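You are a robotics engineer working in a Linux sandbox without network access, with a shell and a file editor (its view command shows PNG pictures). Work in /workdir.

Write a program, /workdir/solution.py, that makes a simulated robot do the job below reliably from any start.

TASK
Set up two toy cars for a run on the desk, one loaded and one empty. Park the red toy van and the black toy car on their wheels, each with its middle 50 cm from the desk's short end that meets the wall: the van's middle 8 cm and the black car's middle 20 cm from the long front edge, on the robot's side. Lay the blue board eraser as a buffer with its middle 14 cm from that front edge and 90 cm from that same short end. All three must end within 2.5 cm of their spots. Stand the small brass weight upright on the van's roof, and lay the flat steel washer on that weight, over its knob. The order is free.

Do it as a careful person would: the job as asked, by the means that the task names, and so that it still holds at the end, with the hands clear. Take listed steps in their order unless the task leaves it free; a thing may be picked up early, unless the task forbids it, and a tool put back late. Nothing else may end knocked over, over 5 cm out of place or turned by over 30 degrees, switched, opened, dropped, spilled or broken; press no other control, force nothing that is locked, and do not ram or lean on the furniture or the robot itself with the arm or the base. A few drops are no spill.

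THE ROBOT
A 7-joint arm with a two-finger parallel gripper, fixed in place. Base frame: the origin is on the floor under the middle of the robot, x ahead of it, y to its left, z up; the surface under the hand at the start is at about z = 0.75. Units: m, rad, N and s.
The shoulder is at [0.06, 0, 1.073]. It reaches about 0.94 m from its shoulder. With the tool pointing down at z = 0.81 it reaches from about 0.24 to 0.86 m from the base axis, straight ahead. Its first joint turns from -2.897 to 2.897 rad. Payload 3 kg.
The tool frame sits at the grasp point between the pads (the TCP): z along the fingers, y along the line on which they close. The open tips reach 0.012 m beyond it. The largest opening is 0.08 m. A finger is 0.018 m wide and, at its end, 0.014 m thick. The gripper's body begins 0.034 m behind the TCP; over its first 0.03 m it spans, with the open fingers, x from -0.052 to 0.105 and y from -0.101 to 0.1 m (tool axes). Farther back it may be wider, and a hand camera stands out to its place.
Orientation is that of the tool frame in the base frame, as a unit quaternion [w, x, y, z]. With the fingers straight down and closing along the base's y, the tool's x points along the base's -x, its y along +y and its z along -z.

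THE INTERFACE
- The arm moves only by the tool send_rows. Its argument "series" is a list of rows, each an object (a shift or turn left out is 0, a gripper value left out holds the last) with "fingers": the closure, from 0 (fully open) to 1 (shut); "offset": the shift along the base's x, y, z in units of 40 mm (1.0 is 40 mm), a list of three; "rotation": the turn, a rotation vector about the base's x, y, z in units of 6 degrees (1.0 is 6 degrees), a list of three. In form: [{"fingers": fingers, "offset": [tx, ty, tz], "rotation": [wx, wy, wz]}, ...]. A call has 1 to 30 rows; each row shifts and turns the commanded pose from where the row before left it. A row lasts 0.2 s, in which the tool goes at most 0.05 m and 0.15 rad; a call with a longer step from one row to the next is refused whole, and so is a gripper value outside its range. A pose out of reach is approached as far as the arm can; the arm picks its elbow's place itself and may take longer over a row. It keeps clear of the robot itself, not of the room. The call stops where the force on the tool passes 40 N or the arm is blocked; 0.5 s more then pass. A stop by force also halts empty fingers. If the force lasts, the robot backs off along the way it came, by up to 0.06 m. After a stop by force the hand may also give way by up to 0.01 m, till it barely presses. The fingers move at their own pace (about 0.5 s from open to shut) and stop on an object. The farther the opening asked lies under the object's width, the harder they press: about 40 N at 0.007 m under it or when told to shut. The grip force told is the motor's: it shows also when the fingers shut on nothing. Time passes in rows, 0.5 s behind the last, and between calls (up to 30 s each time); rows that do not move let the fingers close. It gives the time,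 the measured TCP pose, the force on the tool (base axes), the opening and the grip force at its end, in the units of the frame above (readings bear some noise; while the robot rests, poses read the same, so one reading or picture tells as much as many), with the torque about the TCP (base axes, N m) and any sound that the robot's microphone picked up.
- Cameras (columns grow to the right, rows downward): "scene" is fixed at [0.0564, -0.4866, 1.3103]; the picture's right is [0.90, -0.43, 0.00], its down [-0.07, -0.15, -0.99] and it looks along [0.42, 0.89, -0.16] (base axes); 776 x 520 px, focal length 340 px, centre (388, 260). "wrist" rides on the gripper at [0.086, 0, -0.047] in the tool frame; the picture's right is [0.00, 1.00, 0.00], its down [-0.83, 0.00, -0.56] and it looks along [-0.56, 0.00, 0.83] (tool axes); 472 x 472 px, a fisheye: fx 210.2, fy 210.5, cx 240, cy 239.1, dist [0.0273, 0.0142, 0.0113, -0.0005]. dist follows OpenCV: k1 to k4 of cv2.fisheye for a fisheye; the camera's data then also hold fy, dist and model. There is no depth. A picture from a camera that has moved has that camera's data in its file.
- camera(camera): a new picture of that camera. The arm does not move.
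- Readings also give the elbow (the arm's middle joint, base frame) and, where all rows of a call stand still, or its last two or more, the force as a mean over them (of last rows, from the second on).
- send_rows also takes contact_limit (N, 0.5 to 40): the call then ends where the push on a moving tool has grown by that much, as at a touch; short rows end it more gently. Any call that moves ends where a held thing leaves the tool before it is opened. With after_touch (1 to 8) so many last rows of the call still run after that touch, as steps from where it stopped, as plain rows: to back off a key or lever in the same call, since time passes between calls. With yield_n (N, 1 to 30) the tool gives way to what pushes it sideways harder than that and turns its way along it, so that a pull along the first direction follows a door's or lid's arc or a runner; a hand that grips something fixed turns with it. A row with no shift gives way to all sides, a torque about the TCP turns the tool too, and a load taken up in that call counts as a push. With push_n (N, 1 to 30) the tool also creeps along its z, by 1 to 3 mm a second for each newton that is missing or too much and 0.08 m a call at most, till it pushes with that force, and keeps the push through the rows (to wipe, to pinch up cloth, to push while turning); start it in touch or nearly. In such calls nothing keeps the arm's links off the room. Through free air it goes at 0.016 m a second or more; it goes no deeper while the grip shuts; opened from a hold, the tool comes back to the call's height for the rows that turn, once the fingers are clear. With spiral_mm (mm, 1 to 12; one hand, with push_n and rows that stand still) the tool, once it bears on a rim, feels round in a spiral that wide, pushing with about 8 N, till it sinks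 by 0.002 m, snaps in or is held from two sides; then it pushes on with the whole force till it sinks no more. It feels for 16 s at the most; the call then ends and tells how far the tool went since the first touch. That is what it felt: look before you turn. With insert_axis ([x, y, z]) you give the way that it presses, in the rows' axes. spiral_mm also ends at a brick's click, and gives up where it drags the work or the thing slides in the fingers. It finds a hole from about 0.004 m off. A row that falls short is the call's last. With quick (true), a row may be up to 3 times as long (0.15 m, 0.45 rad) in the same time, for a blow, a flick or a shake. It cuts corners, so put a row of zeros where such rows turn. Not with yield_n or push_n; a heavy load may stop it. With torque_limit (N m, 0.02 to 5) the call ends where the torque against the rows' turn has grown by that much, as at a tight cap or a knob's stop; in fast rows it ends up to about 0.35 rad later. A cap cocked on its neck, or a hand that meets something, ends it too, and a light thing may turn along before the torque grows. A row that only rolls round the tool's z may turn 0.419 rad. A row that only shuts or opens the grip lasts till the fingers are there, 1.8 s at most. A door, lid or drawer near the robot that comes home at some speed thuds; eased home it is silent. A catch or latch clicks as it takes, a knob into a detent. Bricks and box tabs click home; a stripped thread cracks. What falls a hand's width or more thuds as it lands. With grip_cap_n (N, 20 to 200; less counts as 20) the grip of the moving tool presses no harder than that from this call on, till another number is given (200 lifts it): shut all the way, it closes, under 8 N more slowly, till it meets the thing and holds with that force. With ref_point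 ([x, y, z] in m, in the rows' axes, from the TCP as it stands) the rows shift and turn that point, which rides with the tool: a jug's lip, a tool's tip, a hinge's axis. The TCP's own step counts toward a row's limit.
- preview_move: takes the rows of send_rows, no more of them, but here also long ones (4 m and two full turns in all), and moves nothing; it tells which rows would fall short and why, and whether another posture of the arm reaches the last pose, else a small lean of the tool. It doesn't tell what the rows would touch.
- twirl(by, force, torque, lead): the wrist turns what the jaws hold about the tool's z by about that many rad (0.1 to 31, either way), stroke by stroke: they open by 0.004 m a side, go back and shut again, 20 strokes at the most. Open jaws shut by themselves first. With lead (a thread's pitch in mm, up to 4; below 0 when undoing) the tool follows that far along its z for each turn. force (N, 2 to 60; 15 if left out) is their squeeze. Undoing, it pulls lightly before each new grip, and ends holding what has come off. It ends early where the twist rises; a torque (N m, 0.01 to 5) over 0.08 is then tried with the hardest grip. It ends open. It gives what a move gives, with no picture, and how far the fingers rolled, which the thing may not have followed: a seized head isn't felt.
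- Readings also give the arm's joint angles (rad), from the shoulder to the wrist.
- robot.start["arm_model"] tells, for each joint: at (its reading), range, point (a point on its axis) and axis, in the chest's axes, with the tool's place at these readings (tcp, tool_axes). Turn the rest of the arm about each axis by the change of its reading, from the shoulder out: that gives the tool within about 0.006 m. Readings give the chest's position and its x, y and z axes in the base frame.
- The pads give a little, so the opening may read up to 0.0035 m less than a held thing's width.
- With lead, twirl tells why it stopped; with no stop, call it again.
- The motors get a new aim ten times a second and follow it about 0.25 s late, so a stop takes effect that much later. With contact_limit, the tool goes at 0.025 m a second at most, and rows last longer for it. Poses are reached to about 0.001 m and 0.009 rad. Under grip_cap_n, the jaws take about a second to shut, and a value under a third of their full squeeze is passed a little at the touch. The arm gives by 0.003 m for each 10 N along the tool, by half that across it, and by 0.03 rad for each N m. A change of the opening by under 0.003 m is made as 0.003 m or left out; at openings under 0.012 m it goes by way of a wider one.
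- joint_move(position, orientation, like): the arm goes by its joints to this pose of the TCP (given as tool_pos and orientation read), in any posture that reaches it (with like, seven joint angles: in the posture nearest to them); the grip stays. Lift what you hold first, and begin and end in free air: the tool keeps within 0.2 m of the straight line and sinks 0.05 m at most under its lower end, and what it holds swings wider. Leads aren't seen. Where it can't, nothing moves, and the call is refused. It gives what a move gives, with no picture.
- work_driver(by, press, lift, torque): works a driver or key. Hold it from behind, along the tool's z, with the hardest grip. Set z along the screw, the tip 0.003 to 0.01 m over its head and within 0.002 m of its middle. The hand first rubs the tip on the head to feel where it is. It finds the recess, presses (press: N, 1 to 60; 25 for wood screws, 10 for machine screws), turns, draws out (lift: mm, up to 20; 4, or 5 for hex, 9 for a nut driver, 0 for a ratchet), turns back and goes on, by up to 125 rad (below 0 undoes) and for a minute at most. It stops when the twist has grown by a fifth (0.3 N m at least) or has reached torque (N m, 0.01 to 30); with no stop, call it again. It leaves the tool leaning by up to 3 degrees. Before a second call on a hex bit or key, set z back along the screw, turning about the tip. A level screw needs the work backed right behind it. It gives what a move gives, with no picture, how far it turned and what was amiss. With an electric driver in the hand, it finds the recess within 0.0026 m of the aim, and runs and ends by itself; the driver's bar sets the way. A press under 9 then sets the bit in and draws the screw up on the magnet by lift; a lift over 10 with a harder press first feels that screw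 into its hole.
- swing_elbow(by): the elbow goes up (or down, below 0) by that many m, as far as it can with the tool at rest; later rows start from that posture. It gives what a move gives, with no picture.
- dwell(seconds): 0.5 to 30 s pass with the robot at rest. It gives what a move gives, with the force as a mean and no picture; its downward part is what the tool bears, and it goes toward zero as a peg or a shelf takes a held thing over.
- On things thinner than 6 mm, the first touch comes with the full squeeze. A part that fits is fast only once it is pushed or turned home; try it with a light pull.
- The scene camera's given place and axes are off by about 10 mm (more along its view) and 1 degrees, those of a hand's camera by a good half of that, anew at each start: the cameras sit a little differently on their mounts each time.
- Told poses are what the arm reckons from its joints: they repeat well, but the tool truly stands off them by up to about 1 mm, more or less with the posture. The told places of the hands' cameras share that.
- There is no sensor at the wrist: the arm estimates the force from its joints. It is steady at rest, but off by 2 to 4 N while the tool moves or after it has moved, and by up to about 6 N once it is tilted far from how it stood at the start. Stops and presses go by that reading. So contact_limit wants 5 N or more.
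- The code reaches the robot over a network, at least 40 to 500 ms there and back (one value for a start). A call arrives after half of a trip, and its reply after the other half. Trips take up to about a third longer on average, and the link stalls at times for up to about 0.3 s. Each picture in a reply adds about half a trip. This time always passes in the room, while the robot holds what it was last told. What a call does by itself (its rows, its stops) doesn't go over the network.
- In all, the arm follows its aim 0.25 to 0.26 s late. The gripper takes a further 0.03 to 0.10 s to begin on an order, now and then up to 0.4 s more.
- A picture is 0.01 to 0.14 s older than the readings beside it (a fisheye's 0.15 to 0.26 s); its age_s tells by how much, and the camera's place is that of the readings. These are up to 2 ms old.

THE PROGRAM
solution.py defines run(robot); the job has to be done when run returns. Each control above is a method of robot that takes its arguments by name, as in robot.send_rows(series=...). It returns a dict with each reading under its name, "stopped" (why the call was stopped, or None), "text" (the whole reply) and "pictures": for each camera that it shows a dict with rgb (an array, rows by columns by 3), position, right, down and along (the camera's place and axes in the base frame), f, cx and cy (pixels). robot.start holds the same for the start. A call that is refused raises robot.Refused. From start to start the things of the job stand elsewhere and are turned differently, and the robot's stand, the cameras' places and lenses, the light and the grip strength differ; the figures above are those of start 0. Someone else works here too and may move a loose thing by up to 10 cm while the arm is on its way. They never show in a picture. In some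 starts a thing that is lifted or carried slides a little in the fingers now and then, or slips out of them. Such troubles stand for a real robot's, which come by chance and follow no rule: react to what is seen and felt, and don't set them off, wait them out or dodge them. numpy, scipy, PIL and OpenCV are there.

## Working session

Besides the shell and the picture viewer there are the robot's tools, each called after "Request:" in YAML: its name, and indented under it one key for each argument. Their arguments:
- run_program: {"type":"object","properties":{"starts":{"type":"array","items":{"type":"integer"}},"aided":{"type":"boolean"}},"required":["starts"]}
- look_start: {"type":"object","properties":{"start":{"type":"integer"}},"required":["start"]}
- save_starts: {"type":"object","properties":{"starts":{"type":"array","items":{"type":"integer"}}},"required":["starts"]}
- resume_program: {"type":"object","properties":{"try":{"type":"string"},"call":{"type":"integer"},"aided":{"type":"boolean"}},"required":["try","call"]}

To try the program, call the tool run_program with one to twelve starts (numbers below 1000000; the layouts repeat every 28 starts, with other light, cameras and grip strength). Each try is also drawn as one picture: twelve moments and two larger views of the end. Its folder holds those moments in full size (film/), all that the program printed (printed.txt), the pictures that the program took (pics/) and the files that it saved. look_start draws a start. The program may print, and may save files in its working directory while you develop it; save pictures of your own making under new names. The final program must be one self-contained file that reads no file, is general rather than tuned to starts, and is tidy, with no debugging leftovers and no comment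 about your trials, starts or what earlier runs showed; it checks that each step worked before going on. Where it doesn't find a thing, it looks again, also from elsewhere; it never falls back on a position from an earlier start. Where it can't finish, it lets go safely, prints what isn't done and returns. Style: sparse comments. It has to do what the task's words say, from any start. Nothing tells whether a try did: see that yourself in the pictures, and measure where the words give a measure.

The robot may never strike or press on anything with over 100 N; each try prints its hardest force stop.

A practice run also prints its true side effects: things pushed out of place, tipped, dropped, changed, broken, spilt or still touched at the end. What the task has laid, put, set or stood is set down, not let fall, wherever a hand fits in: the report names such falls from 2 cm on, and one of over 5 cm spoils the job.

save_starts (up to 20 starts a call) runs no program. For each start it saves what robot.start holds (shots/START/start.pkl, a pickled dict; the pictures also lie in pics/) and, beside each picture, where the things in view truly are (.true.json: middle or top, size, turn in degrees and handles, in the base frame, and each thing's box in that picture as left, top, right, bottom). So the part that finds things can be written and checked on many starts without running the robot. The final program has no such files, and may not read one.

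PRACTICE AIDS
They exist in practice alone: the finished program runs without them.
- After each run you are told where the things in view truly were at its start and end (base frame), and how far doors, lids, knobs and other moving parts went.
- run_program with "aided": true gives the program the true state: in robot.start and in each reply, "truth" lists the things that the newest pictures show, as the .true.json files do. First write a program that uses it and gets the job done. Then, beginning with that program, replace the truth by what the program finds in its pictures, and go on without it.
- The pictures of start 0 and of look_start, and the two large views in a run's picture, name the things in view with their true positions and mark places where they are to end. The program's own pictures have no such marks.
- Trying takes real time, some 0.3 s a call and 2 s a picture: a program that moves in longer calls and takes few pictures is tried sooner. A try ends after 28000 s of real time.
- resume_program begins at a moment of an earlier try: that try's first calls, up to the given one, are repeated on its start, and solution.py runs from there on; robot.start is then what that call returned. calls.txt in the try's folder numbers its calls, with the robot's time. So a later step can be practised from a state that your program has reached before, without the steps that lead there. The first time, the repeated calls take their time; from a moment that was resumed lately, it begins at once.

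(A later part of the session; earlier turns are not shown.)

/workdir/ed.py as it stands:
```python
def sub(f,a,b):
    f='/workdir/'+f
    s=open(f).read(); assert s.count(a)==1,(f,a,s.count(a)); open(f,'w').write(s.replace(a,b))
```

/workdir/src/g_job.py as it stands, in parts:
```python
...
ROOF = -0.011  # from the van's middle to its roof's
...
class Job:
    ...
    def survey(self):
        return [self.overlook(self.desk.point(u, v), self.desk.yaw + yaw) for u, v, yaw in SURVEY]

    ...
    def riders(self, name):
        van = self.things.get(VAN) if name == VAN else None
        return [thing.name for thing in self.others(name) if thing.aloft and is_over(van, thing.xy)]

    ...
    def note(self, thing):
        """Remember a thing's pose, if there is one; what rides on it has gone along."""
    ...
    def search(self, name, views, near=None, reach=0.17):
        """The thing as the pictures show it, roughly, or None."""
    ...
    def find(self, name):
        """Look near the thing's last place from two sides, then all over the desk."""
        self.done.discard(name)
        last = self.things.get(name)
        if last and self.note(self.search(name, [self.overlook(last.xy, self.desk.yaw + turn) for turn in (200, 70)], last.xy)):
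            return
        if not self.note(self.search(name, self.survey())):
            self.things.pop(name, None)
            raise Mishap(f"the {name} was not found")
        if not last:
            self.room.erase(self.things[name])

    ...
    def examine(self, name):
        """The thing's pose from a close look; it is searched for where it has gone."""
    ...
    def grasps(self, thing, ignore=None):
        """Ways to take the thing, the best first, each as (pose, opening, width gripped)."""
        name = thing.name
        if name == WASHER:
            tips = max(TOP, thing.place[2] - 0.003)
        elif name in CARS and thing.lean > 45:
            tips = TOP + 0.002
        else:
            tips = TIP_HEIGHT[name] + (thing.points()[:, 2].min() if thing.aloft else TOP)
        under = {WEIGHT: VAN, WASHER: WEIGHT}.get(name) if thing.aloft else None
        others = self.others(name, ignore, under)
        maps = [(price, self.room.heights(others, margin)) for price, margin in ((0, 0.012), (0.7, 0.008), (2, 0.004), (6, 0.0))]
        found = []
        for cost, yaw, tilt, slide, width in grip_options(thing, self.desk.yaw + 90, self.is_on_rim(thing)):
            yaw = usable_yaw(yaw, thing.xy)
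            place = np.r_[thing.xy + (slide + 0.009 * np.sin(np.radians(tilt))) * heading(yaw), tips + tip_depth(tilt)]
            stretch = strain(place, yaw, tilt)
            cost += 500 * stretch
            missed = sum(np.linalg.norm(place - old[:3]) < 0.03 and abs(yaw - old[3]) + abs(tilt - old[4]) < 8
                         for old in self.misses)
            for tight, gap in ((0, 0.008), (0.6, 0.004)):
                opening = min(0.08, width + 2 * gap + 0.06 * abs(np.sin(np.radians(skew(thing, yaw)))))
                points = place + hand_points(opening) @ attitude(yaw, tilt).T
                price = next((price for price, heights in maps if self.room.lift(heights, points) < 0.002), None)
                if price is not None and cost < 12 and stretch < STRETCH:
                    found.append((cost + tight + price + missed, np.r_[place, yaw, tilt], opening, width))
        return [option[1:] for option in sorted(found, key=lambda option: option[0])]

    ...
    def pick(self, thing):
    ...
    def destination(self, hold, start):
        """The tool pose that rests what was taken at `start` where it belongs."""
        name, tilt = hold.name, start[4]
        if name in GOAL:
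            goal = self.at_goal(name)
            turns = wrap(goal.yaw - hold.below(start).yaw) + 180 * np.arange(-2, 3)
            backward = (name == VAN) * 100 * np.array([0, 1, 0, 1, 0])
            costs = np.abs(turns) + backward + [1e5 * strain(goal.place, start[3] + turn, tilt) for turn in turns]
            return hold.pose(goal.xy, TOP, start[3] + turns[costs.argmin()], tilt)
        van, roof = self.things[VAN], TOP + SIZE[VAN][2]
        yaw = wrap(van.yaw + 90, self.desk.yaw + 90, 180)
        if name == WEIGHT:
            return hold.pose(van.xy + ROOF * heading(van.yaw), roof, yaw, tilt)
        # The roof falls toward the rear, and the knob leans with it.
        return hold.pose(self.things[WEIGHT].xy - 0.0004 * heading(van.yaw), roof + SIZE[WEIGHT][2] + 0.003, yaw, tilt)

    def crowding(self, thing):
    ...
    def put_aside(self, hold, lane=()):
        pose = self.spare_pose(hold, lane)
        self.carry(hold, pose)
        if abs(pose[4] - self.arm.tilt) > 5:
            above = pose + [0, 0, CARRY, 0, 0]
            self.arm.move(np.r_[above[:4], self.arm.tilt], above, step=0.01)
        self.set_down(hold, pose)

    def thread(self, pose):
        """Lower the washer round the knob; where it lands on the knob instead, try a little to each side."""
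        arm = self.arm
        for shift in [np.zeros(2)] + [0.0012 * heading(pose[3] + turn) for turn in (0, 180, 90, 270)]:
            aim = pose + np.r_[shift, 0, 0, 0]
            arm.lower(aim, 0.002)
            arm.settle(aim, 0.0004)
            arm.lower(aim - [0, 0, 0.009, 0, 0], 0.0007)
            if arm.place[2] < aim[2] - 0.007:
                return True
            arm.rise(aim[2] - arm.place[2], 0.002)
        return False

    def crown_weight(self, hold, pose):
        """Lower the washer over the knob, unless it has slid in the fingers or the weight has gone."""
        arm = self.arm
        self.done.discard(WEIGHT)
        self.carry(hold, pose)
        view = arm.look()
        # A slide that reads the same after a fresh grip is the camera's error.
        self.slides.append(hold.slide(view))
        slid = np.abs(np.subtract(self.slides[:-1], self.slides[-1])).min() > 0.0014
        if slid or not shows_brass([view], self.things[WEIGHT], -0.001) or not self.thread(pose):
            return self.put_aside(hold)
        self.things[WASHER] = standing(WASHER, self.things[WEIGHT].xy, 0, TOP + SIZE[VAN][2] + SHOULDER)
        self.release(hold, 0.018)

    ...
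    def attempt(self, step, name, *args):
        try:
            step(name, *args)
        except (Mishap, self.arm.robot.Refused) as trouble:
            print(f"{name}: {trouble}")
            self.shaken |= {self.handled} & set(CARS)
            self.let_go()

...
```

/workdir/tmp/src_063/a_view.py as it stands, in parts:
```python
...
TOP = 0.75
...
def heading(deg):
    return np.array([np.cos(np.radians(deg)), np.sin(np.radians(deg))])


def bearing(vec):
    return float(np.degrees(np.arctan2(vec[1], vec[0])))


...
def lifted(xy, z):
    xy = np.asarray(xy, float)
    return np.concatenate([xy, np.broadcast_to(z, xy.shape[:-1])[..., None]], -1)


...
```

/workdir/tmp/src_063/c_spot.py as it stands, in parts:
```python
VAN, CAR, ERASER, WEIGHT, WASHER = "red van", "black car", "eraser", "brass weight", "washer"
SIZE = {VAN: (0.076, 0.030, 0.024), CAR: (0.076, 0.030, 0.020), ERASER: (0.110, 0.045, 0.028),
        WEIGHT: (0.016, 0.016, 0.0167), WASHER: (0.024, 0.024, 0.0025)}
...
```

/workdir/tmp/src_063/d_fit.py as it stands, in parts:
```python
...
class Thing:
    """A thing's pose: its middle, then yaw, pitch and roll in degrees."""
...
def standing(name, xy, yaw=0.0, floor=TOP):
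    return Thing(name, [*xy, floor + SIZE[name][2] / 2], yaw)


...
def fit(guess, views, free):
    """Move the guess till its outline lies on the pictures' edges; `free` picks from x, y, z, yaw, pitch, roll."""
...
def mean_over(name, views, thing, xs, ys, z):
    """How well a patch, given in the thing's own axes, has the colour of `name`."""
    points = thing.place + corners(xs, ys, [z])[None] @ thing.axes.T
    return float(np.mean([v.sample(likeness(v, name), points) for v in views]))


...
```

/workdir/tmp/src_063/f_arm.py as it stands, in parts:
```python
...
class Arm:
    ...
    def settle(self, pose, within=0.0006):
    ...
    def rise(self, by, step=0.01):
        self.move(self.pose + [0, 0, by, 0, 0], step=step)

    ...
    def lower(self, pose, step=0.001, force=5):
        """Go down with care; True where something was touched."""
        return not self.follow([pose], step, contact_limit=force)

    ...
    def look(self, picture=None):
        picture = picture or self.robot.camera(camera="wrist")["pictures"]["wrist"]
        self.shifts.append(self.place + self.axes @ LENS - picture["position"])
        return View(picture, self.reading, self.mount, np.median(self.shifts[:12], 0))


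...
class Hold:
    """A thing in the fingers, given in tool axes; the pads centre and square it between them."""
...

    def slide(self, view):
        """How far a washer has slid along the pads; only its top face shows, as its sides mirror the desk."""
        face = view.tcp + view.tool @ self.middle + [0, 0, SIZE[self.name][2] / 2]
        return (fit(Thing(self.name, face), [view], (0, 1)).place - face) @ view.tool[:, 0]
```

View /workdir/tmp/w.png

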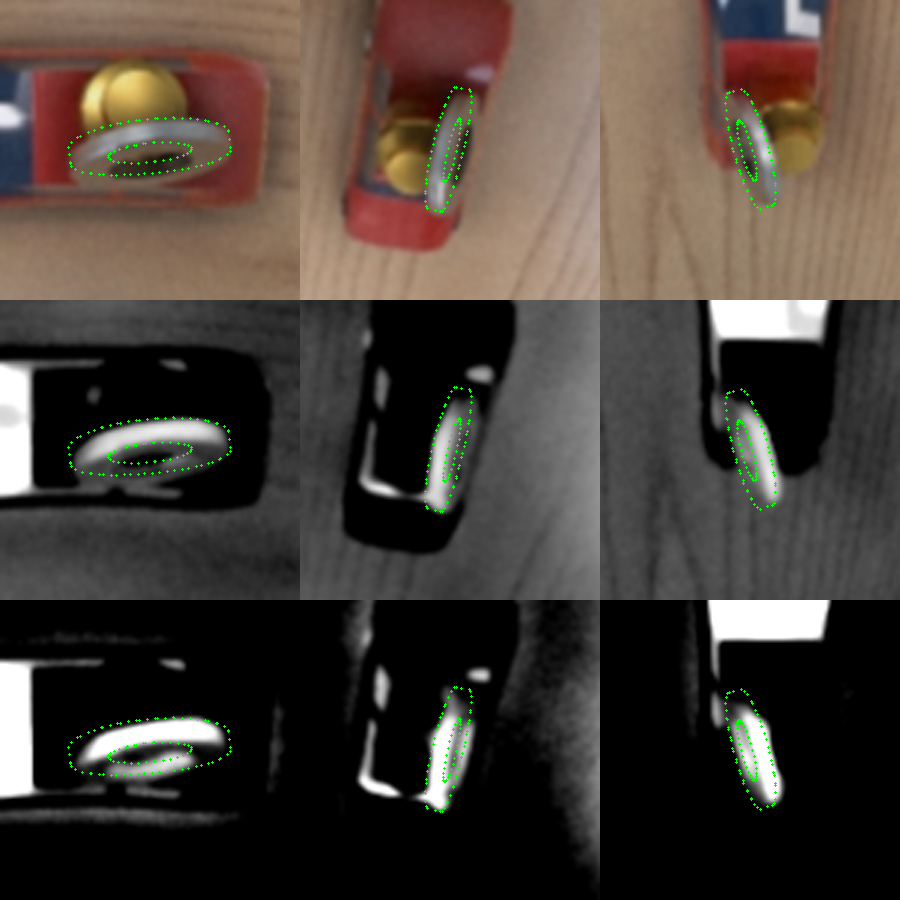

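```bash
cd /workdir && python - <<'E'
from ed import sub
sub('src/f_arm.py','''    def slide(self, view):
        """How far a washer has slid along the pads; only its top face shows, as its sides mirror the desk."""
        face = view.tcp + view.tool @ self.middle + [0, 0, SIZE[self.name][2] / 2]
        return (fit(Thing(self.name, face), [view], (0, 1)).place - face) @ view.tool[:, 0]
''','''    def face(self, view, slide=0.0):
        """A held washer's top face; only that shows, as its sides mirror the desk."""
        place = view.tcp + view.tool @ (self.middle + [slide, 0, 0]) + [0, 0, SIZE[self.name][2] / 2]
        return Thing(self.name, place, bearing(view.tool[:, 0]))

    def slide(self, view):
        """How far a washer has slid along the pads."""
        face = self.face(view)
        return (fit(face, [view], (0, 1)).place - face.place) @ view.tool[:, 0]

    def is_level(self, view, slide):
        """A washer that has swivelled between the pads no longer shows both sides of its ring in their places."""
        face, across = self.face(view, slide), np.linspace(-0.005, 0.005, 5)
        return all(mean_over(WASHER, [view], face, [side], across, 0) > 0.3 for side in (-0.0085, 0.0085))
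''')
sub('src/g_job.py','''    def thread(self, pose):
        """Lower the washer round the knob; where it lands on the knob instead, try a little to each side."""
        arm = self.arm
        for shift in [np.zeros(2)] + [0.0012 * heading(pose[3] + turn) for turn in (0, 180, 90, 270)]:
            aim = pose + np.r_[shift, 0, 0, 0]
            arm.lower(aim, 0.002)
            arm.settle(aim, 0.0004)
            arm.lower(aim - [0, 0, 0.009, 0, 0], 0.0007)
            if arm.place[2] < aim[2] - 0.007:
                return True
            arm.rise(aim[2] - arm.place[2], 0.002)
        return False
''','''    def thread(self, hold, pose):
        """Lower the washer round the knob; where it lands on the knob instead, try again, then a little to each side."""
        arm = self.arm
        for shift in [np.zeros(2)] * 2 + [0.0012 * heading(pose[3] + turn) for turn in (180, 0, 90, 270)]:
            aim = pose + np.r_[shift, 0, 0, 0]
            arm.lower(aim, 0.002)
            arm.settle(aim, 0.0004)
            arm.lower(aim - [0, 0, 0.009, 0, 0], 0.0007)
            level = hold.is_level(arm.look(), self.slides[-1])
            if level and arm.place[2] < aim[2] - 0.007:
                return True
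            arm.rise(aim[2] - arm.place[2], 0.002)
            if not level:
                break
        return False
''')
sub('src/g_job.py','not self.thread(pose):','not self.thread(hold, pose):')
sub('src/g_job.py','''        if name == WEIGHT:
            return hold.pose(van.xy + ROOF * heading(van.yaw), roof, yaw, tilt)
        # The roof falls toward the rear, and the knob leans with it.
        return hold.pose(self.things[WEIGHT].xy - 0.0004 * heading(van.yaw), roof + SIZE[WEIGHT][2] + 0.003, yaw, tilt)
''','''        if name == WEIGHT:
            return hold.pose(van.xy + ROOF * heading(van.yaw), roof, yaw, tilt)
        return hold.pose(self.things[WEIGHT].xy, roof + SIZE[WEIGHT][2] + 0.003, yaw, tilt)
''')
sub('src/g_job.py','''        if not self.note(self.search(name, self.survey())):
            self.things.pop(name, None)
''','''        found = self.search(name, self.survey())
        if not found and name == WASHER and WEIGHT in self.riders(VAN) and not (last and last.lean > 60):
            # Leaning on its edge against the weight, it shows only from close by.
            found = Thing(name, self.things[WEIGHT].place + [0, 0, 0.002], self.desk.yaw + 90, 70)
        if not self.note(found):
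            self.things.pop(name, None)
''')
sub('src/d_fit.py','''    if name == WASHER:
        poses = [fit(standing(name, xy), views[:1], (0, 1))]
''','''    if name == WASHER and guess.lean > 60 and len(views) > 1:
        poses = [fit(Thing(name, guess.place + lifted(0.005 * heading(turn), 0), turn, 70), views, (0, 1, 3, 4))
                 for turn in guess.yaw + np.arange(0, 360, 45)]
        for pose in poses:
            pose.score *= 1.8  # its face mirrors the desk, which dulls the outline
    elif name == WASHER:
        poses = [fit(standing(name, xy), views[:1], (0, 1))]
''')
E
awk 'length>130 {print FILENAME": "FNR}' src/*.py
cat > exp_14.py <<'E'


_OFFS = [(0.003, 0), (-0.003, 0), (0.002, 0), (-0.002, 0), (0, 0.0025)]
_lv = Hold.is_level
def _lv2(self, view, slide):
    r = _lv(self, view, slide); T = _spy.T['washer']; G = _spy.T['twenty gram weight']
    print('  ## level', r, np.round([mean_over(WASHER, [view], self.face(view, slide), [s], np.linspace(-0.005, 0.005, 5), 0) for s in (-0.0085, 0.0085)], 2),
          'true tilt', T['tilt'], 'z %.1f' % ((view.tcp[2] - TOP) * 1000), 'wt-washer', np.round((np.array(G['centre']) - T['centre']) @ view.tool * 1000, 1), 'wt tilt', G['tilt'])
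    return r
Hold.is_level = _lv2
_cw = Job.crown_weight
def _cw2(self, hold, pose):
    if _OFFS:
        a, b = _OFFS.pop(0); print('  ## STAGE', a, b)
        pose = pose + np.r_[a * heading(pose[3]) + b * heading(pose[3] + 90), 0, 0, 0]
    return _cw(self, hold, pose)
Job.crown_weight = _cw2
TRIES = 20
_work = Job.work
def _work2(self):
    _work(self)
    while _OFFS and WASHER in self.done:
        print('  ## placed', _spy.T['washer']['centre'], _spy.T['washer']['tilt'], _spy.T['twenty gram weight']['centre'])
        self.attempt(lambda n: self.put_aside(self.pick(self.examine(n))), WASHER)
        self.done -= {WASHER, WEIGHT}; self.handled = None
        _work(self)
Job.work = _work2
E
./mk.sh dev
```

```text
1545 lines
```

Request:
resume_program:
  try: "063_start80662"
  call: 261
  aided: true

```text
start 80662: the program ran to its end; ended at 1467 s after 597 calls; force stops 0; side effects: mass on the floor; picture: runs/068_start80662/film.png
truly, at the start (base frame, m): red toy van middle [0.53, 0.113, 0.764], turned 45.0 degrees; oak desk middle [0.752, 0.349, 0.375], turned 45.0 degrees; black toy car middle [0.792, 0.318, 0.762], turned -17.0 degrees; board eraser middle [0.431, 0.361, 0.764], turned 45.0 degrees; twenty gram weight middle [0.517, 0.313, 0.758], turned -86.0 degrees; washer middle [0.501, 0.233, 0.751], turned -120.0 degrees; portable drive middle [0.707, 0.3, 0.761], turned 124.0 degrees; microphone mute key middle [0.54, 0.476, 0.925], slid to -0.0 (shut 0.0, open 0.002); blue toy car middle [0.649, 0.384, 0.762], turned -56.0 degrees; microphone head middle [0.54, 0.476, 0.87], turned to -0.0 degrees (shut 0.0, open 35.0); soft measuring tape middle [0.811, -0.097, 0.757], its own corners [[0.785, -0.118,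 0.751], [1.014, -0.302, 0.75], [1.026, -0.292, 0.75], [0.785, -0.118, 0.767]], 57% lying open
truly, at the end (base frame, m): red toy van middle [0.25, 0.431, 0.764], turned -45.0 degrees; oak desk middle [0.752, 0.349, 0.375], turned 45.0 degrees; black toy car middle [0.335, 0.515, 0.762], turned -45.0 degrees; board eraser middle [0.574, 0.189, 0.764], turned 45.0 degrees; washer middle [0.279, 0.487, 0.751], turned -62.0 degrees; black car front right wheel middle [0.344, 0.491, 0.756], turned to 7.5 degrees (shut 0.0, open 360.0); microphone mute key middle [0.54, 0.476, 0.925], slid to -0.0 (shut 0.0, open 0.002); black car rear right wheel middle [0.312, 0.524, 0.756], turned to -1.3 degrees (shut 0.0, open 360.0); microphone head middle [0.54, 0.476, 0.87], turned to -0.0 degrees (shut 0.0, open 35.0); desk microphone middle [0.54, 0.476, 0.8], turned 45.0 degrees; kit leaflet middle [0.443, 0.598, 0.751], its own corners [[0.453, 0.508, 0.75], [0.531, 0.578, 0.751], [0.432, 0.688, 0.75], [0.354, 0.618, 0.75]], 100% lying open; top right desk drawer middle [0.472, 0.408, 0.614], slid to 0.0 (shut 0.0, open 0.4); blue toy car middle [0.649, 0.384, 0.762], turned -56.0 degrees; phone home key middle [0.433, 0.716, 0.761], slid to -0.0 (shut 0.0, open 0.002); white bottle cap middle [0.654, 0.513, 0.76], turned 45.0 degrees; microphone cord middle [0.617, 0.61, 0.781]
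truly, parts that move: microphone mute key slides from 0 (shut) to 2 (open) mm: -0 at the start, -0 to -0 on the way, -0 at the end; microphone head turns from 0 (shut) to 35 (open) degrees: -0 at the start, -0 to -0 on the way, -0 at the end; red van rear right wheel turns from 0 (shut) to 360 (open) degrees: -662.4 at the start, -662.6 to -662.4 on the way, -662.6 at the end; red van front right wheel turns from 0 (shut) to 360 (open) degrees: -413.1 at the start, -982 to -413.1 on the way, -982 at the end; black car rear right wheel turns from 0 (shut) to 360 (open) degrees: -1.3 at the start, -1.3 to -1.3 on the way, -1.3 at the end; top right desk drawer slides from 0 (shut) to 400 (open) mm: 0 at the start, 0 to 0 on the way, 0 at the end; phone home key slides from 0 (shut) to 2 (open) mm: -0 at the start, -0 to -0 on the way, -0 at the end; top left desk drawer slides from 0 (shut) to 400 (open) mm: 0 at the start, 0 to 0 on the way, 0 at the end
: the brass weight was not found / brass weight: the brass weight was not found / brass weight: the brass weight was not found / brass weight: the brass weight was not found / brass weight: the brass weight was not found / brass weight: the brass weight was not found / Not done: brass weight, washer t1467 calls 597 pics 157 cpu 51
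```

```bash
cd /workdir && ls && cat runs/068_start80662/out.txt | head -150
```

```text
cand_042.py
cand_043.py
dev.py
devhook.py
ed.py
exp_1.py
exp_10.py
exp_11.py
exp_12.py
exp_13.py
exp_14.py
exp_2.py
exp_3.py
exp_4.py
exp_5.py
exp_6.py
exp_7.py
exp_8.py
exp_9.py
exp_base.py
exp_s.py
exp_t.py
good_021.py
good_025.py
good_028.py
good_043.py
good_049.py
good_062.py
good_063.py
mk.sh
pics
proto1.py
proto2.py
proto3.py
runs
shots
show.sh
solution.py
src
start0
t_a.py
t_b.py
t_c.py
t_cal.py
t_crop.py
t_cue.py
t_d.py
t_desk.py
t_e.py
t_e2.py
t_f.py
t_fit.py
t_fixed.py
t_fuse.py
t_h.py
t_hand.py
t_lens.py
t_order.py
t_ov.py
t_pad.py
t_pose.py
t_room.py
t_route.py
t_shape.py
t_spot.py
t_stack.py
t_w.py
tmp
  #43-43 t582 p13 search red van -> red van(0.2468 0.4303 0.7620 y-45 l0 s0.45)[err [-1.2 -1.7 -2. ] y-0 tl0] |  w0.0801 
  #43-43 t582 p13 search eraser -> eraser(0.5743 0.1891 0.7640 y45 l0 s0.65)[err [0.3 0.1 0. ] y-0 tl0] |  w0.0801 
  #43-43 t582 p13 search black car -> black car(0.3333 0.5164 0.7600 y-45 l0 s0.57)[err [-1.7  1.4 -2. ] y-0 tl0] |  w0.0801 
  #43-43 t582 p13 search brass weight -> brass weight(0.2370 0.4374 0.7823 y-45 l0 s0.49)[err [-1.  -0.6  0.3] y0 tl6] |  w0.0801 
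  #43-43 t582 p13 search washer -> None |  w0.0801 
  #0-43 t582 p13 learn_desk  -> None |  w0.0801 
  #50-50 t615 p15 sight red van -> red van(0.2484 0.4325 0.7620 y-45 l0 s0.50)[err [ 0.4  0.5 -2. ] y0 tl0] |  w0.0801 
  #59-59 t627 p17 search eraser -> eraser(0.5857 0.2003 0.7640 y45 l0 s0.56)[err [11.7 11.3  0. ] y-0 tl0] |  w0.0801 
  #59-59 t627 p17 sight eraser -> eraser(0.5743 0.1889 0.7640 y44 l0 s0.77)[err [ 0.3 -0.1  0. ] y-1 tl0] |  w0.0801 
  #66-66 t640 p19 sight black car -> black car(0.3349 0.5156 0.7600 y-46 l0 s0.63)[err [-0.1  0.6 -2. ] y-1 tl0] |  w0.0801 
  #69-69 t646 p20 sight brass weight -> brass weight(0.2375 0.4376 0.7823 y0 l0 s0.50)[err [-0.5 -0.4  0.3] y0 tl6] |  w0.0801 
  #103-103 t695 p31 search washer -> None |  w0.0801 
  #69-103 t695 p31 find washer -> None |  w0.0801 
  #108-108 t706 p32 search washer -> None |  w0.0801 
  #108-112 t716 p34 sight washer -> washer(0.2413 0.4449 0.7843 y55 l67 s0.48)[err [ 0.3 -0.1  0.3] y0 tl69] |  w0.0801 
      stop#118 stopped in row 2: the held thing left the tool; the commanded pose is now the measured one [0.2416, 0.4448, 0.7931] [-2.7, 1.4, 0.9] 0.0075
  #112-118 pick washer(0.2413 0.4449 0.7843 y55 l67 s0.48)[err [ -0.7 -12.1  13.3] y0 tl45] RAISED Mishap('the fingers did not get the washer')
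washer: the fingers did not get the washer
      SOUND#119 thud, thud
  #124-124 t737 p35 search washer -> washer(0.2541 0.4718 0.7512 y-45 l0 s0.77)[err [-0.9 -0.2  0.2] y0 tl180] |  w0.0801 
  #127-127 t740 p36 sight washer -> washer(0.2553 0.4716 0.7512 y0 l0 s0.55)[err [ 0.3 -0.4  0.2] y0 tl180] |  w0.0801 
  #130-130 t744 p37 search red van -> red van(0.2117 0.4633 0.7620 y-45 l0 s0.38)[err [ 4.7 -6.7 -2. ] y-1 tl0] |  w0.0801 
  #138-138 t757 p39 search red van -> red van(0.2061 0.4690 0.7620 y-45 l0 s0.59)[err [-0.9 -1.  -2. ] y-1 tl0] |  w0.0801 
  #130-138 t757 p39 find red van -> None |  w0.0801 
  #143-143 t763 p40 sight washer -> washer(0.2552 0.4719 0.7512 y0 l0 s0.56)[err [ 0.2 -0.1  0.2] y0 tl180] |  w0.0801 
  #152-152 t776 p42 sight red van -> red van(0.2068 0.4698 0.7620 y-44 l0 s0.57)[err [-0.2 -0.2 -2. ] y-0 tl0] |  w0.0801 
  #155-155 t782 p43 sight washer -> washer(0.2553 0.4718 0.7512 y0 l0 s0.57)[err [ 0.3 -0.2  0.2] y0 tl180] |  w0.0801 
      touch#160 ['pick'] z12.3 [-3.8, 1.5, -0.1]
  #155-162 t796 p43 pick washer -> [-0.    -0.     0.011] | [ 0.2552  0.4721  0.7623 29.6561  0.2215] w0.0226 18N
      route (0.47 0.11 h12 y30) (0.47 0.11 h12 y30) (0.47 0.12 h12 y30) (0.48 0.12 h12 y30) (0.48 0.13 h12 y35) (0.48 0.13 h12 y40) (0.48 0.13 h12 y45) maxlift 12 n0
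  #162-164 t800 p43 carry washer -> None | [ 0.2708  0.48    0.7749 44.7726 -0.0623] w0.0226 18N
  #165-169 t808 p43 release washer -> None | [ 0.2706  0.4794  0.7803 44.6668  0.2555] w0.0798 
  #162-169 t808 p43 put_aside washer -> None |  w0.0798 
  #172-172 t812 p44 sight washer -> washer(0.2700 0.4800 0.7512 y0 l0 s0.56)[err [ 0.  -0.   0.2] y0 tl180] |  w0.0798 
  #181-181 t824 p46 sight red van -> red van(0.2067 0.4695 0.7620 y-44 l0 s0.59)[err [-0.3 -0.5 -2. ] y-0 tl0] |  w0.0798 
  #184-184 t831 p47 sight washer -> washer(0.2700 0.4800 0.7512 y0 l0 s0.55)[err [-0.  -0.   0.2] y0 tl180] |  w0.0798 
      touch#189 ['pick'] z12.4 [-1.0, 2.4, 1.4]
  #184-191 t845 p47 pick washer -> [ 0.0002 -0.      0.011 ] | [ 0.27    0.4801  0.7623 44.922  -0.3177] w0.0226 19N
      route (0.48 0.13 h12 y45) (0.48 0.13 h12 y45) (0.48 0.13 h12 y45) (0.48 0.13 h12 y45) (0.48 0.13 h12 y45) (0.48 0.13 h12 y45) (0.48 0.14 h12 y45) maxlift 12 n0
  #191-193 t848 p47 carry washer -> None | [ 0.2787  0.4869  0.7744 44.9222 -0.2118] w0.0226 18N
  #194-198 t857 p47 release washer -> None | [ 0.2786  0.4865  0.7809 44.922  -0.3177] w0.0801 
  #191-198 t857 p47 put_aside washer -> None |  w0.0801 
  #201-201 t860 p48 sight washer -> washer(0.2785 0.4870 0.7512 y0 l0 s0.56)[err [-0.5  0.   0.2] y0 tl180] |  w0.0801 
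  #209-209 t872 p50 sight red van -> red van(0.2071 0.4701 0.7620 y-44 l0 s0.53)[err [ 0.1  0.1 -2. ] y-0 tl0] |  w0.0801 
  #209-217 t890 p51 pick red van -> [-0.0071 -0.      0.0039] | [  0.2104   0.4659   0.7681 135.5666  19.6497] w0.0286 18N
      route (0.45 0.08 h12 y136) (0.45 0.08 h12 y136) (0.46 0.09 h11 y136) (0.47 0.09 h10 y136) (0.49 0.09 h9 y136) (0.50 0.08 h9 y136) (0.51 0.08 h9 y135) maxlift 12 n0
  #217-219 t894 p51 carry red van -> None | [  0.2538   0.4271   0.7899 135.0295  19.4533] w0.0286 19N
      touch#220 ['set_down'] z18.4 [-2.7, 0.2, 1.0]
  #220-224 t905 p51 release red van -> None | [  0.2535   0.4267   0.8072 134.6734  19.4489] w0.0796 
  #227-227 t913 p52 sight red van -> red van(0.2502 0.4314 0.7620 y-45 l0 s0.51)[err [ 0.2  0.4 -2. ] y0 tl0] |  w0.0796 
  #230-230 t919 p53 search brass weight -> None |  w0.0796 
  #230-230 t919 p53 sight brass weight -> brass weight(0.2441 0.4409 0.7820 y227 l90 s0.00)[err [172.1 300.9 774. ] y0 tl0] |  w0.0796 
  #238-238 t937 p55 search brass weight -> None |  w0.0796 
  #273-273 t986 p66 search brass weight -> None |  w0.0796 
  #230-273 find brass weight RAISED Mishap('the brass weight was not found')
brass weight: the brass weight was not found
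  #311-311 t1042 p77 search brass weight -> None |  w0.0796 
  #276-311 find brass weight RAISED Mishap('the brass weight was not found')
brass weight: the brass weight was not found
  #350-350 t1097 p88 search brass weight -> None |  w0.0796 
  #314-350 find brass weight RAISED Mishap('the brass weight was not found')
brass weight: the brass weight was not found
  #389-389 t1153 p99 search brass weight -> None |  w0.0796 
  #353-389 find brass weight RAISED Mishap('the brass weight was not found')
brass weight: the brass weight was not found
  #426-426 t1207 p110 search brass weight -> None |  w0.0796 
  #392-426 find brass weight RAISED Mishap('the brass weight was not found')
brass weight: the brass weight was not found
  #464-464 t1262 p121 search brass weight -> None |  w0.0796 
  #429-464 find brass weight RAISED Mishap('the brass weight was not found')
brass weight: the brass weight was not found
  #502-502 t1317 p132 search brass weight -> None |  w0.0796 
  #467-502 find brass weight RAISED Mishap('the brass weight was not found')
brass weight: the brass weight was not found
  #539-539 t1371 p143 search brass weight -> None |  w0.0796 
  #505-539 find brass weight RAISED Mishap('the brass weight was not found')
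brass weight: the brass weight was not found
  #577-577 t1427 p154 search brass weight -> None |  w0.0796 
  #542-577 find brass weight RAISED Mishap('the brass weight was not found')
brass weight: the brass weight was not found
  #585-585 t1440 p155 search eraser -> eraser(0.5856 0.2002 0.7640 y45 l0 s0.55)[err [11.6 11.2  0. ] y-0 tl0] |  w0.0796 
  #585-585 t1440 p155 sight eraser -> eraser(0.5740 0.1886 0.7640 y45 l0 s0.77)[err [ 0.  -0.4  0. ] y-0 tl0] |  w0.0796 
  #589-589 t1449 p156 sight black car -> black car(0.3345 0.5147 0.7600 y-46 l0 s0.65)[err [-0.5 -0.3 -2. ] y-1 tl0] |  w0.0796 
  #593-593 t1461 p157 sight red van -> red van(0.2504 0.4311 0.7620 y-45 l0 s0.49)[err [ 0.4  0.1 -2. ] y0 tl0] |  w0.0796 
Not done: brass weight, washer
```

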